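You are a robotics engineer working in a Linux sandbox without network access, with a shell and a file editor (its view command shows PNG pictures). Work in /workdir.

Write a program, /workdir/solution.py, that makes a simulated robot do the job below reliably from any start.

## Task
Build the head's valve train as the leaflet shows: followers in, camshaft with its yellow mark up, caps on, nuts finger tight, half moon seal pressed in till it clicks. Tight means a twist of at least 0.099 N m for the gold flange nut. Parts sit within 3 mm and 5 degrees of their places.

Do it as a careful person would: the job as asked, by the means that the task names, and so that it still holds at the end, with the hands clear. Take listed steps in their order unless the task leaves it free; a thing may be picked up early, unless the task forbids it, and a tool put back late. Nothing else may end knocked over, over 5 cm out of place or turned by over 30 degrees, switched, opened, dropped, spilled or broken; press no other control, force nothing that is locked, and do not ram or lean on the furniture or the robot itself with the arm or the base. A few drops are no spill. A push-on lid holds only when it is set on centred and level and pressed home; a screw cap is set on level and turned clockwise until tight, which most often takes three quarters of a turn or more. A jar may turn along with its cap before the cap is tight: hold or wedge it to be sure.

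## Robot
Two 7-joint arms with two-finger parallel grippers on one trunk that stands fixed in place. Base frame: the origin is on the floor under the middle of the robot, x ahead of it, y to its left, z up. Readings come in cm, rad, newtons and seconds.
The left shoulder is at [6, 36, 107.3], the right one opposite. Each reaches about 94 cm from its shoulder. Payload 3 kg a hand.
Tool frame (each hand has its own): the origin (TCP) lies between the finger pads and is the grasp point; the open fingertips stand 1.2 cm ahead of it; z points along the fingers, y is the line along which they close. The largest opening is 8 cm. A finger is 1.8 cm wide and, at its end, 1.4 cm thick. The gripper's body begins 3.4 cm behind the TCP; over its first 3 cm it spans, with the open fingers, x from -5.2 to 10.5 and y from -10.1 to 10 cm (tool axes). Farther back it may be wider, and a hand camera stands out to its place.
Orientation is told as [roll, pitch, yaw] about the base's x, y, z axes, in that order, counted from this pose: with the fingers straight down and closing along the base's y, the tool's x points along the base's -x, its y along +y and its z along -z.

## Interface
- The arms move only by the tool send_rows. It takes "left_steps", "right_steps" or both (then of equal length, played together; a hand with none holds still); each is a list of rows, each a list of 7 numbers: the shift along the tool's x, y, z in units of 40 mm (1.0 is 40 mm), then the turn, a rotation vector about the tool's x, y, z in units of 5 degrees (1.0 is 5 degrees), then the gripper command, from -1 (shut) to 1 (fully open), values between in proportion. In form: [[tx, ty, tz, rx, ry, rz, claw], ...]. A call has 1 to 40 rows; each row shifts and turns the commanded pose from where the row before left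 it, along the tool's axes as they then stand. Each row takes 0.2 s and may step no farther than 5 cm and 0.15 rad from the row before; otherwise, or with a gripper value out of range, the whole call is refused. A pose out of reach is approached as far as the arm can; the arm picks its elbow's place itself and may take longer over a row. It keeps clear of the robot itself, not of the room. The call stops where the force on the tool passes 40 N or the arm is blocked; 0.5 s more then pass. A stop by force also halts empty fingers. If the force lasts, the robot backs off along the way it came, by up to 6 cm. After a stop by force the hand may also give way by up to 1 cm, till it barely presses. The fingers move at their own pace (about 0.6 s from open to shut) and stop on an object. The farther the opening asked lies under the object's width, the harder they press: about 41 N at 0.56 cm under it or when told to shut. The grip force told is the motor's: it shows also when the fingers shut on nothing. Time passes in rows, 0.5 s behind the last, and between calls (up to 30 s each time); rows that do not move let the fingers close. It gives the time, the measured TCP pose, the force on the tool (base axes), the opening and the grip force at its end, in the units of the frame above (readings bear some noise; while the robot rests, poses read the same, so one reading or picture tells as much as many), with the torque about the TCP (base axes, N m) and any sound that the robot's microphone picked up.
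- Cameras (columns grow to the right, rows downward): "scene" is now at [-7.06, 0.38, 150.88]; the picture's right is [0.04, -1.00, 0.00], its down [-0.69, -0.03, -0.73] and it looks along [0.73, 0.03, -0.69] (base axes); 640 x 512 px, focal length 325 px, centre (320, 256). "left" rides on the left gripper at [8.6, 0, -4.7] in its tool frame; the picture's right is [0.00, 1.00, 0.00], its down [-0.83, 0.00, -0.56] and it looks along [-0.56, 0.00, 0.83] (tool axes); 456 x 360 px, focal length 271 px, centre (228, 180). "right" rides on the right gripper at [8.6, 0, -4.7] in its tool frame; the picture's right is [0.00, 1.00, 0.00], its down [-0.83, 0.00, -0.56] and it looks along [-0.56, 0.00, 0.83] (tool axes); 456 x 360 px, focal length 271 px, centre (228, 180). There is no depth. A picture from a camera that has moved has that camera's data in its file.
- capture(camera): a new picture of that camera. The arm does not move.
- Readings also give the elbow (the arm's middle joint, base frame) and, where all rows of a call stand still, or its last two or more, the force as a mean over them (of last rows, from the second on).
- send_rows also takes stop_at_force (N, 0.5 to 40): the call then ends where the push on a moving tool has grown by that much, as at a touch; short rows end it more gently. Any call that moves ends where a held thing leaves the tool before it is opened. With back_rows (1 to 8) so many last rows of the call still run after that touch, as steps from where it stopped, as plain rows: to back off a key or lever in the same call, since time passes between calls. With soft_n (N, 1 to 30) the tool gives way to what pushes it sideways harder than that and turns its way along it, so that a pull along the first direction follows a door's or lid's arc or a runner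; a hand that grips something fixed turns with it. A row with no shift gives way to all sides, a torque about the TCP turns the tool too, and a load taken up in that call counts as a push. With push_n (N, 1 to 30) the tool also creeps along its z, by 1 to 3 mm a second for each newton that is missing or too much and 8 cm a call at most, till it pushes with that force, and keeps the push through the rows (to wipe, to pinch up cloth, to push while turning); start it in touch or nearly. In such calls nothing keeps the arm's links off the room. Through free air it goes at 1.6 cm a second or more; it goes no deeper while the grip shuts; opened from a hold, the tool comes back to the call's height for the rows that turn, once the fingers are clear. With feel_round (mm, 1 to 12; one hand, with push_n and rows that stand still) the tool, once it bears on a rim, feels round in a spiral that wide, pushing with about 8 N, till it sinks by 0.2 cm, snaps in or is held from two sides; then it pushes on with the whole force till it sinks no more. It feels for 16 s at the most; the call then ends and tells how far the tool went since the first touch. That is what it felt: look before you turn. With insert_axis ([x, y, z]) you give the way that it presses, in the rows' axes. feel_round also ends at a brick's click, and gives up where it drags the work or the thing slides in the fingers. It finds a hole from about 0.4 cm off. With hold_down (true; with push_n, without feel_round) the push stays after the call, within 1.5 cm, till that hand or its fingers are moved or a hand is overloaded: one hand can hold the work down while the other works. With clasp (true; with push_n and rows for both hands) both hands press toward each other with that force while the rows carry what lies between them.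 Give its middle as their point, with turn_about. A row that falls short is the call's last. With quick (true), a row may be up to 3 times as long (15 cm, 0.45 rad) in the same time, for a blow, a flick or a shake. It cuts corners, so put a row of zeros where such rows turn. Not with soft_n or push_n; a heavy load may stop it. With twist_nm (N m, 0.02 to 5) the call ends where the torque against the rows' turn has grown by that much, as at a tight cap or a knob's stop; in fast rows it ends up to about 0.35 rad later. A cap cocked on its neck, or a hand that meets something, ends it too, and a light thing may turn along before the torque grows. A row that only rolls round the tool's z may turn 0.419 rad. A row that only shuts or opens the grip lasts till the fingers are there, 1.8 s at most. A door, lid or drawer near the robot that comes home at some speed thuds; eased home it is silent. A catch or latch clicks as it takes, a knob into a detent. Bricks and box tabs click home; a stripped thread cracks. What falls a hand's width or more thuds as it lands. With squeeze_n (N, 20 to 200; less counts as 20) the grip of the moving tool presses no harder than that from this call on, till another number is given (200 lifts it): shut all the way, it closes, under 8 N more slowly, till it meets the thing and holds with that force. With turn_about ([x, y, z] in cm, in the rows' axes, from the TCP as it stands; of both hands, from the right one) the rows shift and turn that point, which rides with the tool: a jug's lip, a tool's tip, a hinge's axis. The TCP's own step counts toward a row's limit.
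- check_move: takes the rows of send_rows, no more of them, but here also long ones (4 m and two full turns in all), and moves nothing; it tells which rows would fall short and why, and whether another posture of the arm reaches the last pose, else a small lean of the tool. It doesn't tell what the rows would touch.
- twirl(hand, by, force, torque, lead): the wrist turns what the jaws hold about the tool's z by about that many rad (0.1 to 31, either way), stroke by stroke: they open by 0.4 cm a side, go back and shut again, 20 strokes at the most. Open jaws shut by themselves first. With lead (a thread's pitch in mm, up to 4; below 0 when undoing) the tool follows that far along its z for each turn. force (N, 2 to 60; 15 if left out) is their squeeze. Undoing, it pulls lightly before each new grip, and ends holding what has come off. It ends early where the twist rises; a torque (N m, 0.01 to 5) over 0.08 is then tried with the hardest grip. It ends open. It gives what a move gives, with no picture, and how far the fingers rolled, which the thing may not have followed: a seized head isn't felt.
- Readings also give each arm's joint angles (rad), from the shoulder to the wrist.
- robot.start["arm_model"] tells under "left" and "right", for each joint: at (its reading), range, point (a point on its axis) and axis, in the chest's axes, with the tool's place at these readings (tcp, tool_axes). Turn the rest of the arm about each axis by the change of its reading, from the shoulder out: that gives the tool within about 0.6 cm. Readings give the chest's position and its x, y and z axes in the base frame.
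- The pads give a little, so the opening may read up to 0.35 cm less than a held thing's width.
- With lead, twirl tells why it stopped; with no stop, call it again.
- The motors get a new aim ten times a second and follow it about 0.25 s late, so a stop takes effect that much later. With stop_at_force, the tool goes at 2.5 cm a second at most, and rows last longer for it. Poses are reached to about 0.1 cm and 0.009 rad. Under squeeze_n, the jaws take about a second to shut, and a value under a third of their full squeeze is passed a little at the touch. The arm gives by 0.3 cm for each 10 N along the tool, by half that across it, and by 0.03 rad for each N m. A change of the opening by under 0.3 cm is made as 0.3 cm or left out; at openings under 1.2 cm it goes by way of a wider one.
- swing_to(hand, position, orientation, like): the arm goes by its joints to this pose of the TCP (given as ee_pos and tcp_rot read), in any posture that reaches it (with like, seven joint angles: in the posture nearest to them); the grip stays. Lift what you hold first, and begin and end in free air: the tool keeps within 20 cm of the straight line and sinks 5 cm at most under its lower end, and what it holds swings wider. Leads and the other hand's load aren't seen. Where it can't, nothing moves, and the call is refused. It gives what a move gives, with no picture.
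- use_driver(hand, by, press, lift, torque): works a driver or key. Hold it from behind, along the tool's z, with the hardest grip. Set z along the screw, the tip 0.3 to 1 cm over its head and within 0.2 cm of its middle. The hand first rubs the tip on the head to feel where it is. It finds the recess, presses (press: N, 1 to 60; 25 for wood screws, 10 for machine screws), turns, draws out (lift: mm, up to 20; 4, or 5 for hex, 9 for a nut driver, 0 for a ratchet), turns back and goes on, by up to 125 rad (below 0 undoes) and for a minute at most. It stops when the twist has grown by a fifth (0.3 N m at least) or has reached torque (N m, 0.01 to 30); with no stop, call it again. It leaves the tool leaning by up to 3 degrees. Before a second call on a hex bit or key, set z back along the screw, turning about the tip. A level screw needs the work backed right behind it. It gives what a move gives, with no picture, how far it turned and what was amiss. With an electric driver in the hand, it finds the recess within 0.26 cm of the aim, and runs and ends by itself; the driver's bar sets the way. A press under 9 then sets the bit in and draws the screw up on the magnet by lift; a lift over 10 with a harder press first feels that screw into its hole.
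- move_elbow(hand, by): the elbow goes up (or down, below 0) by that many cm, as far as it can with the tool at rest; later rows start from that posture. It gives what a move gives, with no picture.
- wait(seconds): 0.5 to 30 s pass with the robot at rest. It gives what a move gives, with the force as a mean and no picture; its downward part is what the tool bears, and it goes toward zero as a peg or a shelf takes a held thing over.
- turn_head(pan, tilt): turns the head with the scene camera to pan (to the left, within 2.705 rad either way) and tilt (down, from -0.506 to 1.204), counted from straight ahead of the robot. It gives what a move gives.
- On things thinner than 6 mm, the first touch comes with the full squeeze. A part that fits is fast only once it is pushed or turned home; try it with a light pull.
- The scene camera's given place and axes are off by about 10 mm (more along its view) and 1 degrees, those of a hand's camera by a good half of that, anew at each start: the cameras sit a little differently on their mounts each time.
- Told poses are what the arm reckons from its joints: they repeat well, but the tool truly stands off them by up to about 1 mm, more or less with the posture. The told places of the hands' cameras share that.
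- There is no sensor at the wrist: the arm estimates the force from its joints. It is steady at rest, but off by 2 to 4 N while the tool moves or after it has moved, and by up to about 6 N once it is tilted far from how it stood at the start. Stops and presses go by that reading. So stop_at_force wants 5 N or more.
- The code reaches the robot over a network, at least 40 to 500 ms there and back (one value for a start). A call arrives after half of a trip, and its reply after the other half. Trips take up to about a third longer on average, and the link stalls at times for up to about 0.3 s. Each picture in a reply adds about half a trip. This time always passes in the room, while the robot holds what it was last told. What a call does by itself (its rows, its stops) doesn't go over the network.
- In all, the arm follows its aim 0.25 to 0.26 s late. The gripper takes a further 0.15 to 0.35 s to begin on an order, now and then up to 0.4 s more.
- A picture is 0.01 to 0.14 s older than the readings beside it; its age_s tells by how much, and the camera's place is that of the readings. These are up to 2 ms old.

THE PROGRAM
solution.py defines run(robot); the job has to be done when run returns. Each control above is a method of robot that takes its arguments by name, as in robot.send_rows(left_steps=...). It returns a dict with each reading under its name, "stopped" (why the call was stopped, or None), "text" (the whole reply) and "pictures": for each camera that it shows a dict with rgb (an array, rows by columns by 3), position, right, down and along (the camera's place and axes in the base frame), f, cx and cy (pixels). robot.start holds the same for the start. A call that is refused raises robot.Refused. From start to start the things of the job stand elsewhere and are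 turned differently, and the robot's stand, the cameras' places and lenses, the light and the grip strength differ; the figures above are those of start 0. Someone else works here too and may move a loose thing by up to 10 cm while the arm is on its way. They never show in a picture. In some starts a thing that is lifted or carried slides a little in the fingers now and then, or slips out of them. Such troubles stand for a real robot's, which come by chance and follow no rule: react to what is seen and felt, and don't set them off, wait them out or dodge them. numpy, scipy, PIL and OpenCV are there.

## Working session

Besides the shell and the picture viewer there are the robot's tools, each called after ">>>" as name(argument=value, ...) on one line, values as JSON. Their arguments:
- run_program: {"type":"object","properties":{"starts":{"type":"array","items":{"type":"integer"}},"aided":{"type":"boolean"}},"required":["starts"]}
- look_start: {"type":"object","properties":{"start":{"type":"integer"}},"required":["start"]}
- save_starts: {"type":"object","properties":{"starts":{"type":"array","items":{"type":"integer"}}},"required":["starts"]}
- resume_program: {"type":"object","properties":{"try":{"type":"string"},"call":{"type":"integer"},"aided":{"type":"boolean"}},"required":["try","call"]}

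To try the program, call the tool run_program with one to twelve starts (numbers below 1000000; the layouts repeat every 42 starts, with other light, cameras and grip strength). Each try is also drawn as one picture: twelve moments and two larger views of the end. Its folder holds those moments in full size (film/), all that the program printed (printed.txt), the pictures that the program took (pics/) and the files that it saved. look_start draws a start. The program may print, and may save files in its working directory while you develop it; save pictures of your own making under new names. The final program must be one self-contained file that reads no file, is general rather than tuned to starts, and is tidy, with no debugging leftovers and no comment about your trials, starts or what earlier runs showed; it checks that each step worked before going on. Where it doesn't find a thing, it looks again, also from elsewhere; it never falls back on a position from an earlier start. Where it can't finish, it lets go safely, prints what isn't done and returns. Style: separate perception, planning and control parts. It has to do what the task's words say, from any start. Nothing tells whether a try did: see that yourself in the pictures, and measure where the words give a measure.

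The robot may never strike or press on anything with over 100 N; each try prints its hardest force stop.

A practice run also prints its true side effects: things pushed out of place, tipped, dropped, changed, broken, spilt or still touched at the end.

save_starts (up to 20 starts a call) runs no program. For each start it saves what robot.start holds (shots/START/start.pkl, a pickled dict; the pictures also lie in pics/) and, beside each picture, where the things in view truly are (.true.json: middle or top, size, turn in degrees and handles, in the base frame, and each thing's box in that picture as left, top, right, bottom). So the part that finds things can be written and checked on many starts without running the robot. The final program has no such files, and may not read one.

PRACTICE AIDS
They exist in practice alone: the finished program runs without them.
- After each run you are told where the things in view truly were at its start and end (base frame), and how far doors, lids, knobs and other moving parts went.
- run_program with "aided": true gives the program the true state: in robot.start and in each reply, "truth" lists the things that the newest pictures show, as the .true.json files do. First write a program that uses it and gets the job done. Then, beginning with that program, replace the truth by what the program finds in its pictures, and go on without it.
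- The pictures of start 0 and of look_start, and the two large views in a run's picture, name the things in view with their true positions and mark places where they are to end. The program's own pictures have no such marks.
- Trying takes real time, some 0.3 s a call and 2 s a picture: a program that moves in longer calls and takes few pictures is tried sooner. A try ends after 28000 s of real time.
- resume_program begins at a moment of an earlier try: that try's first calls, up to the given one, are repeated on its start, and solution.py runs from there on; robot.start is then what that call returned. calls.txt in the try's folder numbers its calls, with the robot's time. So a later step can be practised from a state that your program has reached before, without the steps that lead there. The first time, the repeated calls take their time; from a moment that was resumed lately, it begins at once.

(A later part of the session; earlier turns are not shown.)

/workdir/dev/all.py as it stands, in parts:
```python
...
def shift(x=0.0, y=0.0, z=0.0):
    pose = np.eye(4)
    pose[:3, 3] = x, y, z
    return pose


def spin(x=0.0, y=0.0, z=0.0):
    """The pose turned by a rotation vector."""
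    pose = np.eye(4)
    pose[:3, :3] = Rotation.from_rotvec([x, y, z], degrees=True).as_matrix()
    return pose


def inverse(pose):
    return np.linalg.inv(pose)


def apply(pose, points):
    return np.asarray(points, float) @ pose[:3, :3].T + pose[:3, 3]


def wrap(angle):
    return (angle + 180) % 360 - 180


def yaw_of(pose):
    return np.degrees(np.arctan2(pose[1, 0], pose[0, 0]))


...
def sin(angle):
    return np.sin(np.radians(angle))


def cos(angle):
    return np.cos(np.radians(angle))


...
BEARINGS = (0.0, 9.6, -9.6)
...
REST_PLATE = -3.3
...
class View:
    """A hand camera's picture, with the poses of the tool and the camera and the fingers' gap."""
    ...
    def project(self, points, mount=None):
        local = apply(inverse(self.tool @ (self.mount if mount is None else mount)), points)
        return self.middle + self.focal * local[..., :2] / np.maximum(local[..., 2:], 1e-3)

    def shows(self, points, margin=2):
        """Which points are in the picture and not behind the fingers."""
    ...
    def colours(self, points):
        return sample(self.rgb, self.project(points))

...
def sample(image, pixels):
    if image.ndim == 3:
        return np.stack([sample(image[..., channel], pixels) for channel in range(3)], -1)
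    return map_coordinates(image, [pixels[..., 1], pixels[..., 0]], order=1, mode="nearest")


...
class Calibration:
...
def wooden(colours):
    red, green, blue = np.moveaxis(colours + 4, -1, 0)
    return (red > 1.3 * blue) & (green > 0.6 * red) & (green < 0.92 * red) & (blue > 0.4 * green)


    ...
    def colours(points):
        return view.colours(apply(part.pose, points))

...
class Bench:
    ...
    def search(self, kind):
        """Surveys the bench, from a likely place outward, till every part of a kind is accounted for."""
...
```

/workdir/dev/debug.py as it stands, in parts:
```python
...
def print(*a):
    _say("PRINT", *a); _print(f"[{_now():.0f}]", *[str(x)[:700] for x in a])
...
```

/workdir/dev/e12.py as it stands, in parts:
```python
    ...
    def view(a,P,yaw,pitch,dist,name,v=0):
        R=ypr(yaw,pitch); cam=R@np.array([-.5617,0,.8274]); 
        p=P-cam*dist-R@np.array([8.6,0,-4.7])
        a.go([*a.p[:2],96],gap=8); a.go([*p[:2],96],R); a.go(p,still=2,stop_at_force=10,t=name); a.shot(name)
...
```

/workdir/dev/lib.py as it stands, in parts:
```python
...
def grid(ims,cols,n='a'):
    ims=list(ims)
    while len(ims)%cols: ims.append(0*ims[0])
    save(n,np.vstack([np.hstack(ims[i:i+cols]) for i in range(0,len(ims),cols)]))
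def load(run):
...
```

View /workdir/view/a.png

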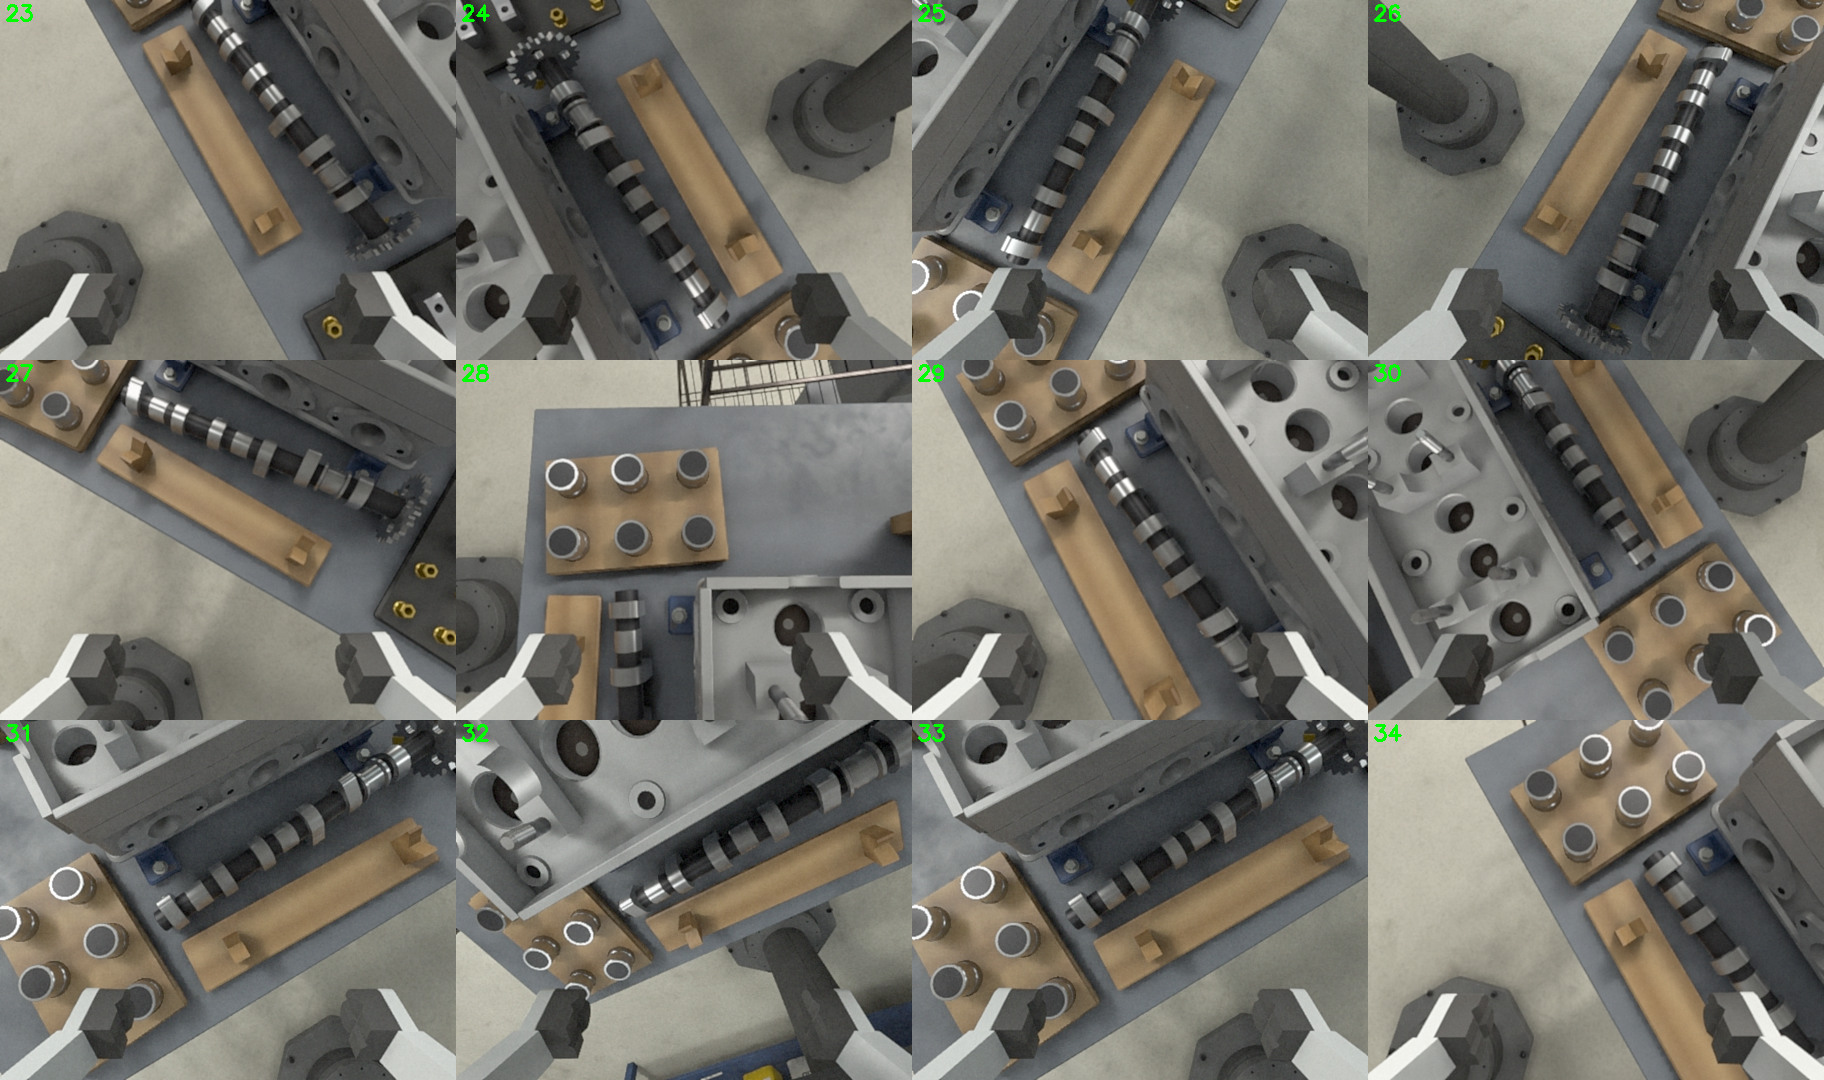

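```bash
cd /workdir; cp -r dev/src dev/src_041; cat > dev/cs_new.py <<'E'
STRIPES = np.array([(y + step, radius) for y in sorted(BEARINGS) for step, radius in (
    (-4.1, 1.1), (-2.7, 1.6), (-1.45, 1.3), (0, 1.2), (1.45, 1.3), (2.7, 1.6), (4.1, 1.1))], np.float32)


def stripe_fit(lines, view, sides=(0,)):
    """For camshafts given by rows of x, y, z, yaw and slope, how well a picture shows their bright bands, up to 1."""
    yaws, slopes = lines[:, 3], lines[:, 4]
    axes = np.c_[-sin(yaws) * cos(slopes), cos(yaws) * cos(slopes), sin(slopes)]
    across = np.cross(axes, view.eye - lines[:, :3])
    across /= np.linalg.norm(across, axis=1, keepdims=True)
    facing = np.cross(across, axes)
    tones = np.log(cv2.GaussianBlur(view.rgb.mean(2), (0, 0), 1.2) + 10)
    fits = 0
    for side in sides:
        points = (lines[:, :3] + side * across)[:, None] + STRIPES[:, :1] * axes[:, None] + np.sqrt(STRIPES[:, 1:] ** 2 - side ** 2) * facing[:, None]
        seen = np.where(view.shows(points), sample(tones, view.project(points)), np.nan).reshape(-1, 3, 7)
        steps = np.diff(seen) * [1, -1, 1, -1, 1, -1]
        fits = fits + np.nan_to_num(np.tanh(steps / 0.35)).mean((1, 2))
    return fits / len(sides)


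def line_pose(line):
    return shift(*line[:3]) @ spin(z=line[3]) @ spin(x=line[4])


def find_camshaft(views):
    rng = np.random.default_rng(0)
    def scores(lines, sides):
        return np.mean([stripe_fit(lines, view, sides) for view in views], 0)
    lines = rng.uniform((-27, -8, -10.7, -45, -11), (8, 8, -7.2, 45, 11), (N0, 5))
    lines[lines[:, 0] > -7.5, 2] += 9.5
    for keep, doubt in ((300, 1.0), (60, 0.6), (20, 0.35), (8, 0.2), (8, 0.1)):
        lines = lines[np.argsort(-scores(lines, (0,) if doubt == 1 else (-0.85, 0, 0.85)))[:keep]]
        lines = np.vstack([lines, (lines + doubt * rng.normal(0, (0.6, 0.3, 0.8, 3, 4), (6000 // keep, keep, 5))).reshape(-1, 5)])
    s = scores(lines, (-0.85, 0, 0.85))
    return lines[np.argsort(-s)[:10]].mean(0), s.max()
N0 = 150000
E
cat > dev/cs_cases.py <<'E'
import re
def cases():
    for d in sorted(glob.glob('/workdir/runs/041_*'))+['/workdir/runs/039_start96']:
        run=d.split('/')[-1]; L=load(run); txt=open(d+'/log.txt').read().split('\n')
        for i,l in enumerate(txt):
            if 'DROP camshaft' in l:
                vs=[]
                for m in txt[i+1:]:
                    if '> measure_camshaft' in m or 'DROP' in m or '> move' in m or '> true_up' in m: break
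                    k=re.search(r'look (\d+) ',m)
                    if k: vs.append(int(k[1]))
                tr=None
                for k in vs:
                    r=L['views'][k]
                    for t in r['truth'] or []:
                        if t['name']=='new camshaft' and tr is None:
                            tr=np.r_[apply(inverse(r['origin']),t['centre']),wrap(t['yaw']+90-yaw_of(r['origin'])),t['tilt']]
                if tr is not None: yield run,L,vs,tr
E
cat > /tmp/a.py <<'E'
exec(open('/workdir/dev/lib.py').read()); exec(open('/workdir/dev/cs_new.py').read()); exec(open('/workdir/dev/cs_cases.py').read())
import time
for run,L,vs,tr in cases():
    V=L['V']
    # views that show the true centre near the middle
    good=[k for k in vs if V[k].shows(tr[:3]+np.array([[0,-9,0],[0,0,0],[0,9,0]])).all()][:3]
    if len(good)<2: print(run,tr,'few views',len(vs)); continue
    t=time.time(); line,s=find_camshaft([V[k] for k in good])
    c=apply(line_pose(line),[0,-1.4,0])
    print(run,good,'true',tr.round(1),'err',(c-tr[:3]).round(2),'yaw %.1f slope %.1f'%(line[3]-tr[3],line[4]),'s %.2f'%s,[round(float(stripe_fit(line[None],V[k],(-.85,0,.85))[0]),2) for k in good],'%.1fs'%(time.time()-t))
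E
python - < /tmp/a.py
```

```text
bash: 10699 Killed                     python - < /tmp/a.py
```

```bash
cd /workdir; free -m; cat > /tmp/b.py <<'E'
exec(open('/workdir/dev/lib.py').read()); exec(open('/workdir/dev/cs_cases.py').read())
import gc
out=[]
for run,L,vs,tr in cases():
    recs=[]
    for k in vs[:40]:
        r=L['views'][k]; recs.append(dict(k=k,f=r['f'],cx=r['cx'],cy=r['cy'],tool=r['tool'],mount=r['mount'],gap=r['gap'],path=f"{L['dir']}/v{k}.png"))
    out.append((run,recs,tr,L['rest']))
pickle.dump(out,open('/workdir/dev/cs_cases.pkl','wb')); print(len(out))
E
python - < /tmp/b.py
cat > dev/cs_load.py <<'E'
CASES=pickle.load(open('/workdir/dev/cs_cases.pkl','rb'))
def mk(r):
    r=dict(r); r['rgb']=cv2.imread(r['path'])[...,::-1]; v=View(r,r['tool'],r['mount'],r['gap']); v.number=r['k']; return v
def bare(r):
    v=View.__new__(View); v.rgb=np.zeros((360,456,1),bool); v.focal=r['f']; v.middle=np.array([r['cx'],r['cy']])-.5; v.tool,v.mount,v.gap=r['tool'],r['mount'],r['gap']; return v
E
cat > /tmp/a.py <<'E'
exec(open('/workdir/dev/lib.py').read()); exec(open('/workdir/dev/cs_new.py').read()); exec(open('/workdir/dev/cs_load.py').read())
import time
N0=100000
for run,recs,tr,rest in CASES:
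    good=[mk(r) for r in [r for r in recs if bare(r).shows(tr[:3]+np.array([[0,-9,0],[0,0,0],[0,9,0]])).all()][:3]]
    if len(good)<2: print(run,tr,'few views',len(recs)); continue
    t=time.time(); line,s=find_camshaft(good)
    c=apply(line_pose(line),[0,-1.4,0])
    print(run,[v.number for v in good],'true',tr.round(1),'err',(c-tr[:3]).round(2),'yaw %.1f slope %.1f'%(line[3]-tr[3],line[4]),'s %.2f'%s,[round(float(stripe_fit(line[None],v,(-.85,0,.85))[0]),2) for v in good],'%.1fs'%(time.time()-t),flush=True)
E
python - < /tmp/a.py
```

```text
               total        used        free      shared  buff/cache   available
Mem:            3984         252        3827          13          58        3732
Swap:              0           0           0
26
041_start0 [23, 24, 25] true [-14.2  -1.2  -7.9  -4.1  10. ] err [-0.    0.05  0.33] yaw -0.2 slope -1.4 s 0.95 [0.9, 0.97, 0.99] 2.8s
041_start0 [31, 32, 33] true [-13.    0.   -8.2  11.9 174. ] err [ 0.01 -0.03  0.24] yaw -0.1 slope 1.0 s 0.95 [0.93, 0.93, 0.99] 2.7s
041_start0 [62, 63, 64] true [-22.2  -2.6  -9.9  29.9 165. ] err [-0.05 -0.03  0.12] yaw -0.0 slope -10.6 s 0.97 [0.93, 0.98, 0.99] 2.7s
041_start1 [23, 24, 25] true [-18.9   0.8  -9.   30.   30. ] err [-0.01 -0.07  0.17] yaw -0.1 slope -10.6 s 0.93 [0.84, 0.97, 0.99] 2.6s
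041_start12 [31, 57, 58] true [ -0.   -1.4  -0.1  -0.3 143. ] err [-0.02 -0.04  0.08] yaw -0.7 slope -0.1 s 0.85 [0.86, 0.88, 0.8] 2.5s
041_start12 [81, 82, 83] true [ -0.   -1.4  -0.1  -0.3 157. ] err [ 0.03 -0.02  0.25] yaw 0.1 slope -1.2 s 0.99 [0.99, 0.99, 0.98] 2.6s
041_start12 [114, 115, 116] true [-17.1   1.2  -8.7  24.7  65. ] err [ 0.05 -0.08  0.24] yaw -0.0 slope -7.7 s 0.97 [0.94, 0.99, 0.99] 2.7s
041_start13 [23, 24, 25] true [-14.2  -0.5  -8.7 -14.9  21. ] err [0.03 0.04 0.29] yaw 0.1 slope -6.9 s 0.96 [0.94, 0.98, 0.95] 2.6s
041_start13 [38, 39, 40] true [-15.7  -0.5  -7.9  -1.9   0. ] err [-0.01  0.08  0.34] yaw -0.1 slope -0.8 s 0.96 [0.94, 0.97, 0.98] 2.7s
041_start13 [46, 47, 48] true [-12.1   1.9  -9.6  -4.9   4. ] err [-0.02  0.07  0.34] yaw 0.4 slope -3.4 s 0.87 [0.78, 0.98, 0.84] 2.7s
041_start15 [23, 24, 25] true [-11.5  -0.9  -9.6   3.9 135. ] err [ 0.02 -0.01  0.12] yaw 0.0 slope -5.6 s 0.97 [0.96, 0.98, 0.96] 2.6s
041_start16 [25, 26, 27] true [-9.6 -1.2 -9.6  2.9 35. ] err [-0.03 -0.06  0.41] yaw -0.1 slope -4.6 s 0.99 [0.99, 0.99, 0.99] 2.7s
041_start17 [23, 24, 25] true [-16.7  -0.9  -7.9   4.    2. ] err [-0.06  0.04  0.43] yaw 0.1 slope -1.6 s 0.98 [0.98, 0.97, 0.97] 2.6s
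041_start17 [44, 46, 69] true [-4.3 -0.9  0.9 -1.  70. ] err [-0.19 -0.16  0.29] yaw 0.2 slope -0.4 s 0.86 [0.81, 0.78, 0.99] 2.6s
041_start17 [ 0.042 -1.317 -0.116  0.003  7.   ] few views 40
041_start20 [25, 26, 27] true [-10.6  -0.5  -9.6  -1.4  18. ] err [-0.04  0.06  0.38] yaw 0.2 slope -4.1 s 0.97 [0.98, 0.94, 0.99] 2.8s
041_start20 [99, 100, 101] true [-11.9   0.7  -9.6  -7.4   9. ] err [-0.01  0.11  0.46] yaw -0.4 slope -3.9 s 0.98 [0.98, 0.98, 0.99] 2.7s
041_start4 [23, 24, 25] true [-10.6   0.4  -9.6  -0.1   4. ] err [-0.04  0.02  0.07] yaw -0.2 slope -4.9 s 0.96 [0.9, 0.99, 0.99] 2.6s
041_start4 [42, 43, 44] true [-10.7   0.6  -9.6  -1.1  23. ] err [-0.1   0.09  0.21] yaw 0.3 slope -4.9 s 0.97 [0.93, 0.99, 0.99] 2.6s
041_start6 [23, 24, 25] true [-17.9  -0.4  -7.9   6.1  50. ] err [-0.    0.04  0.35] yaw -0.3 slope -0.5 s 0.97 [0.98, 0.95, 0.98] 2.9s
041_start6 [46, 47, 48] true [ -9.   -1.   -9.5   4.1 159. ] err [-0.11 -0.03  0.27] yaw -0.6 slope -3.4 s 0.99 [0.99, 0.99, 1.0] 2.6s
041_start7 [26, 27, 28] true [-17.1  -1.7  -8.7  16.8   8. ] err [0.   0.01 0.34] yaw -0.4 slope -7.4 s 0.97 [0.96, 0.98, 0.98] 2.6s
041_start7 [72, 73] true [-4.2 -1.4  0.9 -0.2 45. ] err [-0.09 -0.07  0.05] yaw 0.2 slope -1.2 s 0.93 [0.91, 0.94] 1.9s
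041_start7 [102, 116, 120] true [ 0.  -1.4 -0.1 -0.2  7. ] err [ 0.   -0.14  0.16] yaw -0.1 slope -0.5 s 0.87 [0.88, 0.86, 0.87] 2.7s
041_start9 [23, 24, 25] true [-18.7  -0.8  -9.   27.9  19. ] err [-0.01  0.12  0.35] yaw 0.5 slope -10.9 s 0.96 [0.91, 0.98, 0.99] 2.8s
041_start9 [41, 42, 43] true [-15.3   0.5  -8.7   0.9 136. ] err [0.01 0.03 0.35] yaw 0.3 slope -7.4 s 0.99 [0.98, 0.99, 0.99] 2.8s
```

```bash
cd /workdir; for s in 13 20 9; do echo == $s; grep -n -B22 "not where it was" runs/041_start$s/log.txt | grep -v "RACK\|ELBOW" | cut -c1-210 | tail -24; done
```

```text
== 13
443-[ 1798.2]        #386 right 3 {'squeeze_n': 60} (-12.60 0.94 -7.14 | -3.9 -10.0 -1.0) gap 1.28 F [0.9, -1.6, 4.1] |  
444-[ 1798.2]      < grasp (0.03 2.70 2.42 | 180.0 -10.0 180.0) cpu 0.0
445-[ 1798.2]      look 140 right (-12.60 0.94 -7.14 | -3.9 -10.0 -1.0) true camshaft head [-12.13   2.03  -9.73] tool [0.05 1.17 2.6 ] yaw -95.0 tilt 4 q 
446-[ 1798.2]      < seen [(-0.03 2.69 2.10 | -180.0 -9.9 -180.0), 0.225] cpu 0.1
447-[ 1800.1]      > set_down hold(0.03 2.70 2.42 | 180.0 -10.0 180.0) (-15.17 0.99 -7.76 | -3.6 10.0 0.0)
448-[ 1802.8]        look 141 right (-15.35 -1.71 2.92 | -3.4 -0.1 0.3) true camshaft head [-15.32  -0.58   0.37] tool [0.04 1.12 2.56] yaw -94.0 tilt 10 q 
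449-[ 1802.8]        < seen [(-0.03 2.75 2.46 | -180.0 -18.1 -180.0), 0.203] cpu 0.1
450-[ 1802.8]        < seen [(-0.03 2.74 2.46 | -180.0 -6.7 -180.0), 0.219] cpu 0.1
451-[ 1802.8]        < seen [(-0.03 2.73 2.48 | -180.0 -21.4 -180.0), 0.228] cpu 0.1
452-[ 1807.5]        #392 right 11 {'stop_at_force': 12} (-15.68 -1.74 -2.32 | -3.6 -8.1 -0.3) gap 1.28 F [-0.3, -0.3, -7.2] |  
453-[ 1807.5]        look 142 right (-15.68 -1.74 -2.32 | -3.6 -8.1 -0.3) true camshaft head [-15.32  -0.58  -4.83] tool [0.07 1.19 2.52] yaw -94.0 tilt 3 q 
454-[ 1807.5]        < seen [(0.02 2.72 2.79 | -180.0 -16.2 -180.0), 0.189] cpu 0.1
455-[ 1807.5]        < seen [(0.02 2.73 2.79 | -180.0 -15.6 -180.0), 0.196] cpu 0.1
456-[ 1807.5]        < seen [(0.01 2.73 2.76 | -180.0 -2.5 -180.0), 0.206] cpu 0.1
457-[ 1813.0]        #395 right 21 {'stop_at_force': 6} (-15.52 -1.75 -5.31 | -3.6 -6.4 -0.4) gap 1.28 F [0.8, 0.1, -6.3] | row 16 (right hand): TOUCH; the commanded pose now lies on the row's line, as far alon
458-[ 1817.8]    > measure_camshaft camshaft(-15.11 0.95 -8.41 | -3.8 9.9 -0.4)
459-[ 1822.5]      look 143 right (-19.13 11.27 0.58 | 120.1 42.0 0.1)  q [ 0.5  1.1  0.6  1.1 -1.2  1.6 -0.8]
460-[ 1824.7]      look 144 right (-20.14 -3.78 0.71 | 120.1 41.6 -0.1)  q [ 0.2  0.7  0.6  1.8 -1.2  1.3 -0.7]
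461-[ 1824.7]      likeness camshaft(-14.84 0.62 -8.50 | -2.6 -0.1 1.7) [view143, view144] 0.05
462-[ 1824.7]      likeness camshaft(-14.80 0.84 -8.56 | -2.9 0.0 -0.4) [view143, view144] 0.05
463-[ 1824.7]      likeness camshaft(-14.80 0.84 -8.56 | -2.9 0.0 -0.4) [view143] 0.05
464-[ 1824.7]      likeness camshaft(-14.80 0.84 -8.56 | -2.9 0.0 -0.4) [view144] 0.06
465:[ 1824.7]    PRINT the camshaft is not where it was
== 20
410-[ 1612.4]        #354 right 3 {'squeeze_n': 60} (-12.13 -0.44 -7.13 | -7.5 -5.2 -3.2) gap 1.25 F [1.3, -2.2, 5.3] |  
411-[ 1612.4]      < grasp (0.11 2.70 2.35 | 180.0 -5.0 180.0) cpu 0.0
412-[ 1612.4]      look 134 right (-12.13 -0.44 -7.13 | -7.5 -5.2 -3.2) true camshaft head [-11.81   0.65  -9.59] tool [0.05 1.26 2.4 ] yaw -97.0 tilt 6 q 
413-[ 1612.4]      < seen [(0.10 2.70 2.31 | -180.0 -2.1 -180.0), 0.309] cpu 0.1
414-[ 1614.5]      > set_down hold(0.11 2.70 2.35 | 180.0 -5.0 180.0) (-14.67 1.64 -7.77 | -4.6 5.0 -0.0)
415-[ 1618.4]        look 135 right (-14.77 -1.08 2.74 | -4.7 -0.2 -0.1) true camshaft head [-14.71   0.17   0.31] tool [0.05 1.26 2.43] yaw -94.0 tilt 1 q 
416-[ 1618.4]        < seen [(0.10 2.68 2.34 | -180.0 -8.5 -180.0), 0.351] cpu 0.1
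417-[ 1618.4]        < seen [(0.10 2.70 2.32 | -180.0 -3.1 -180.0), 0.348] cpu 0.1
418-[ 1618.4]        < seen [(0.10 2.69 2.34 | -180.0 -9.3 -180.0), 0.346] cpu 0.1
419-[ 1623.1]        #360 right 11 {'stop_at_force': 12} (-14.95 -1.02 -2.75 | -4.7 -6.3 0.0) gap 1.25 F [0.2, -1.5, -5.5] |  
420-[ 1623.1]        look 136 right (-14.95 -1.02 -2.75 | -4.7 -6.3 0.0) true camshaft head [-14.61   0.27  -5.19] tool [0.04 1.31 2.45] yaw -94.0 tilt 6 q 
421-[ 1623.1]        < seen [(0.10 2.68 2.29 | -180.0 -7.1 -180.0), 0.298] cpu 0.1
422-[ 1623.1]        < seen [(0.10 2.69 2.29 | -180.0 -4.5 -180.0), 0.314] cpu 0.1
423-[ 1623.1]        < seen [(0.10 2.69 2.29 | -180.0 -5.2 -180.0), 0.309] cpu 0.1
424-[ 1627.6]        #363 right 20 {'stop_at_force': 6} (-14.91 -1.03 -5.03 | -4.9 -5.2 0.0) gap 1.29 F [0.9, 0.2, -6.3] | row 10 (right hand): TOUCH; the commanded pose now lies on the row's line, as far along
425-[ 1632.8]    > measure_camshaft camshaft(-14.57 1.63 -7.36 | -4.9 4.8 0.0)
426-[ 1636.9]      look 137 right (-14.33 13.04 1.68 | 89.9 42.0 0.1)  q [ 0.3  0.9  0.4  1.3 -0.9  1.6 -0.6]
427-[ 1639.3]      look 138 right (-15.65 -1.86 1.70 | 90.4 42.0 -0.0) true camshaft head [-12.71  -0.04  -9.59] tool [-8.89 -2.95  7.19] yaw -94.0 tilt 45 q 
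428-[ 1639.3]      likeness camshaft(-13.93 1.79 -7.08 | -2.8 -4.2 5.4) [view137, view138] 0.08
429-[ 1639.3]      likeness camshaft(-14.18 1.56 -7.00 | -3.7 0.0 0.0) [view137, view138] 0.08
430-[ 1639.3]      likeness camshaft(-14.18 1.56 -7.00 | -3.7 0.0 0.0) [view137] 0.07
431-[ 1639.3]      likeness camshaft(-14.18 1.56 -7.00 | -3.7 0.0 0.0) [view138] 0.09
432:[ 1639.3]    PRINT the camshaft is not where it was
== 9
374-[ 1488.6]        look 118 left (-20.29 -21.81 4.98 | -149.9 42.1 -0.1)  q [ 0.8  1.1  0.3  1.  -1.   1.3 -1.2]
375-[ 1504.3]        look 119 right (-11.68 -6.68 5.04 | 89.7 41.9 -0.1)  q [ 0.5  0.9  0.1  1.2 -0.7  1.6 -0.8]
376-[ 1509.9]        look 120 right (-6.55 -25.44 4.96 | -60.0 42.1 -0.2)  q [-0.1  0.9  0.1  1.3  0.5  1.4  0.8]
377-[ 1516.4]        look 121 right (-16.62 -8.05 4.99 | 120.1 42.0 0.3)  q [ 0.5  0.6  0.2  1.8 -0.9  1.1 -0.9]
378-[ 1519.9]        look 122 right (-10.69 -16.73 8.09 | 179.9 5.1 0.0)  q [-0.2  0.5  0.5  1.9 -0.4  0.8 -2.6]
379-[ 1519.9]        IDENT camshaft [-11.6  -16.76  -9.82] [118, 119, 120, 121, 122] -> None TRUE []
380-[ 1519.9]      < inspect [0, None] cpu 70.7
381-[ 1519.9]      > inspect camshaft [-12.76  -8.69  -5.54]
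382-[ 1553.3]        look 123 right (-17.78 0.01 9.24 | 120.2 42.1 -0.3)  q [ 0.6  0.6  0.2  1.6 -0.9  1.3 -0.9]
383-[ 1559.8]        look 124 right (-7.74 -17.48 9.22 | -60.1 42.0 -0.1)  q [0.  0.8 0.1 1.4 0.6 1.4 0.9]
384-[ 1572.8]        look 125 left (-21.47 -13.79 9.26 | -149.9 42.0 0.3)  q [ 0.6  0.7  0.4  1.5 -1.1  1.2 -1.1]
385-[ 1580.2]        look 126 left (-7.78 0.06 9.28 | 59.8 42.0 -0.2)  q [0.1 1.  0.4 1.1 0.4 1.3 1.3]
386-[ 1592.5]        look 127 right (-7.76 -17.42 9.19 | -60.1 42.0 -0.1)  q [0.  0.8 0.1 1.4 0.6 1.4 0.9]
387-[ 1592.5]        IDENT camshaft [-12.76  -8.69  -5.54] [123, 124, 125, 126, 127] -> [-15.73  -8.83  -7.5 ] tilt 0 TRUE []
388-[ 1592.5]      < inspect [0.560, camshaft(-15.75 -7.43 -7.50 | 1.0 0.0 0.0)] cpu 107.8
389-[ 1592.5]    > measure_camshaft camshaft(-15.23 -2.28 -8.49 | 0.1 4.8 -4.1)
390-[ 1629.8]      look 128 right (-19.52 7.94 0.24 | 120.1 41.8 -0.0)  q [ 0.7  0.9  0.2  1.4 -0.8  1.3 -0.8]
391-[ 1632.0]      look 129 right (-19.41 -7.02 1.41 | 120.2 42.2 0.1)  q [ 0.6  0.6  0.1  1.9 -0.9  1.1 -0.8]
392-[ 1632.0]      likeness camshaft(-15.26 -2.29 -8.00 | 2.3 -5.0 -6.7) [view128, view129] 0.14
393-[ 1632.0]      likeness camshaft(-15.23 -2.34 -8.24 | 1.8 0.0 -4.1) [view128, view129] 0.13
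394-[ 1632.0]      likeness camshaft(-15.23 -2.34 -8.24 | 1.8 0.0 -4.1) [view128] 0.13
395-[ 1632.0]      likeness camshaft(-15.23 -2.34 -8.24 | 1.8 0.0 -4.1) [view129] 0.13
396:[ 1632.0]    PRINT the camshaft is not where it was
```

```bash
cd /workdir; cat > /tmp/a.py <<'E'
exec(open('/workdir/dev/lib.py').read())
ims=[]
for run,idx in (('041_start13',(20,46,141,143)),('041_start20',(20,25,99,137)),('041_start9',(20,23,41,128)),('041_start0',(20,31,62,64))):
    L=load(run); V=L['V']
    for i in idx:
        v=V[i]; im=(255*(v.rgb/255)**.7).astype(np.uint8).copy(); cv2.putText(im,run[4:]+' '+str(i),(5,20),0,.7,(0,255,0),2)
        P=apply(L['rest'],[[x,y,REST_PLATE] for x,y in ((-2.6,-13),(2.6,-13),(2.6,13),(-2.6,13))])
        cv2.polylines(im,[v.project(P).astype(np.int32)],True,(255,0,0),1)
        for p in v.project(apply(L['rest'],[[0,-9.6,-1.2],[0,9.6,-1.2]])): cv2.circle(im,tuple(p.astype(int)),3,(255,0,0),-1)
        ims.append(im)
grid(ims,4)
E
python - < /tmp/a.py
```

```text
(no output)
```

View /workdir/view/a.png

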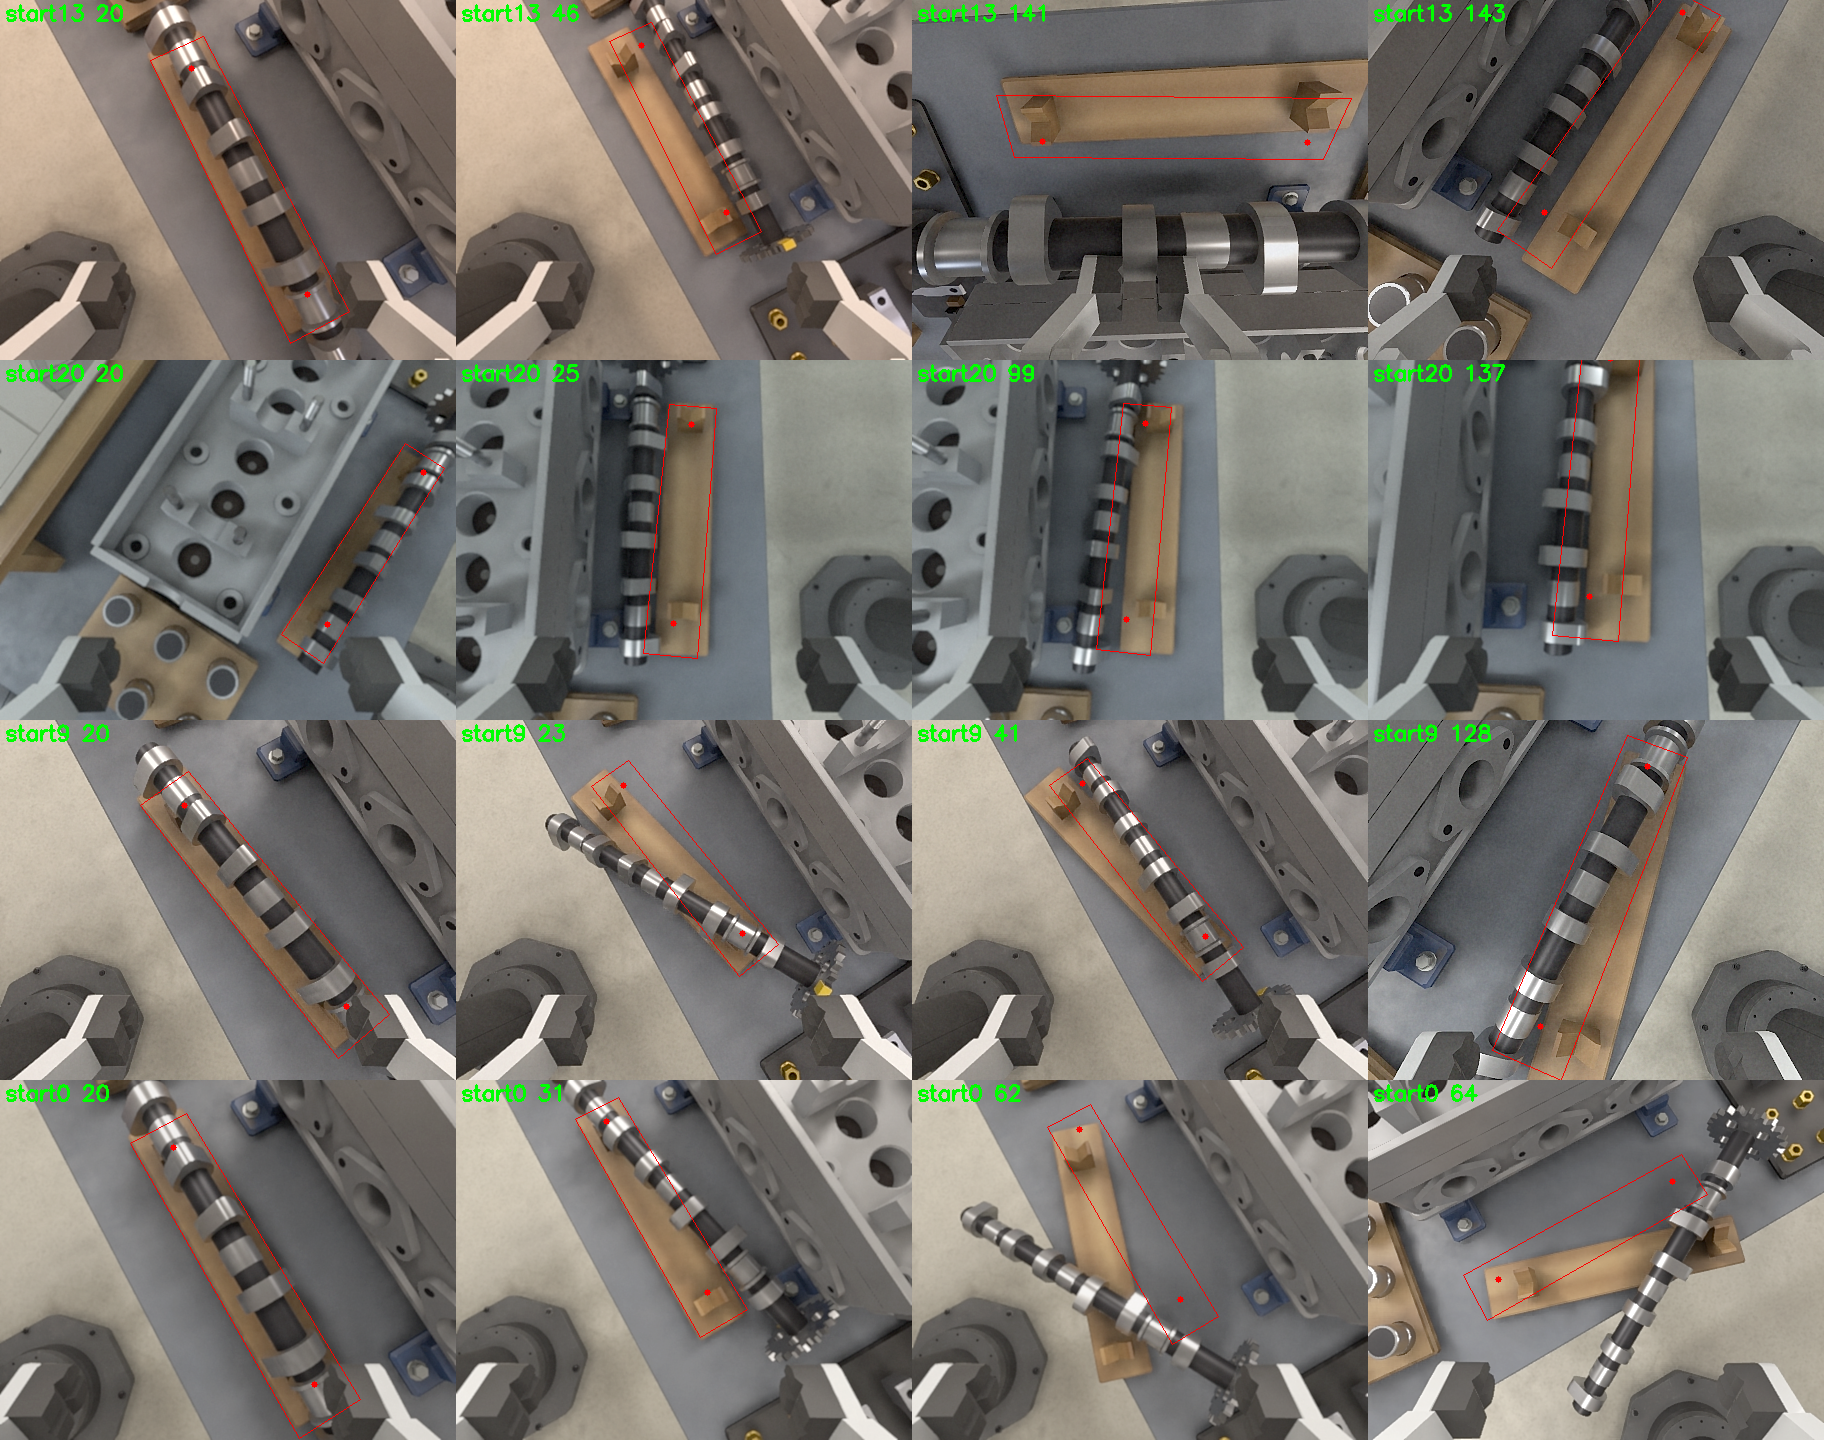

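```bash
cd /workdir; cat > /tmp/a.py <<'E'
exec(open('/workdir/dev/lib.py').read())
ims=[]
for run,idx in (('041_start15',(23,24,25,26)),('041_start16',(25,26)),('041_start12',(23,24))):
    L=load(run); V=L['V']; print(L['rest'][:3,3],yaw_of(L['rest']))
    for i in idx:
        v=V[i]; sc=24
        X,Y=np.meshgrid(np.arange(-4.5,4.5,1/sc),np.arange(-16,16,1/sc))
        P=apply(L['rest'],np.stack([X,Y,0*X+REST_PLATE],-1)); c=v.colours(P)
        im=(255*(c/255)**.7); w=wooden(c); im[::2,::2][w[::2,::2]]=(0,255,0)
        for x in range(-4,5): im[:,int((x+4.5)*sc)]=(255,0,0) if x==0 else im[:,int((x+4.5)*sc)]*.6
        for y in (-13,-12,-9.6,0,9.6,12,13): im[int((y+16)*sc)]=(255,0,0)
        ims.append(im)
grid(ims,8)
E
python - < /tmp/a.py
```

```text
[-18.036  -0.101  -7.812] -1.6239360209310885
[-14.881  -0.026  -7.869] -4.970507009618508
[-15.104   1.992  -7.777] 5.686187628591087
```

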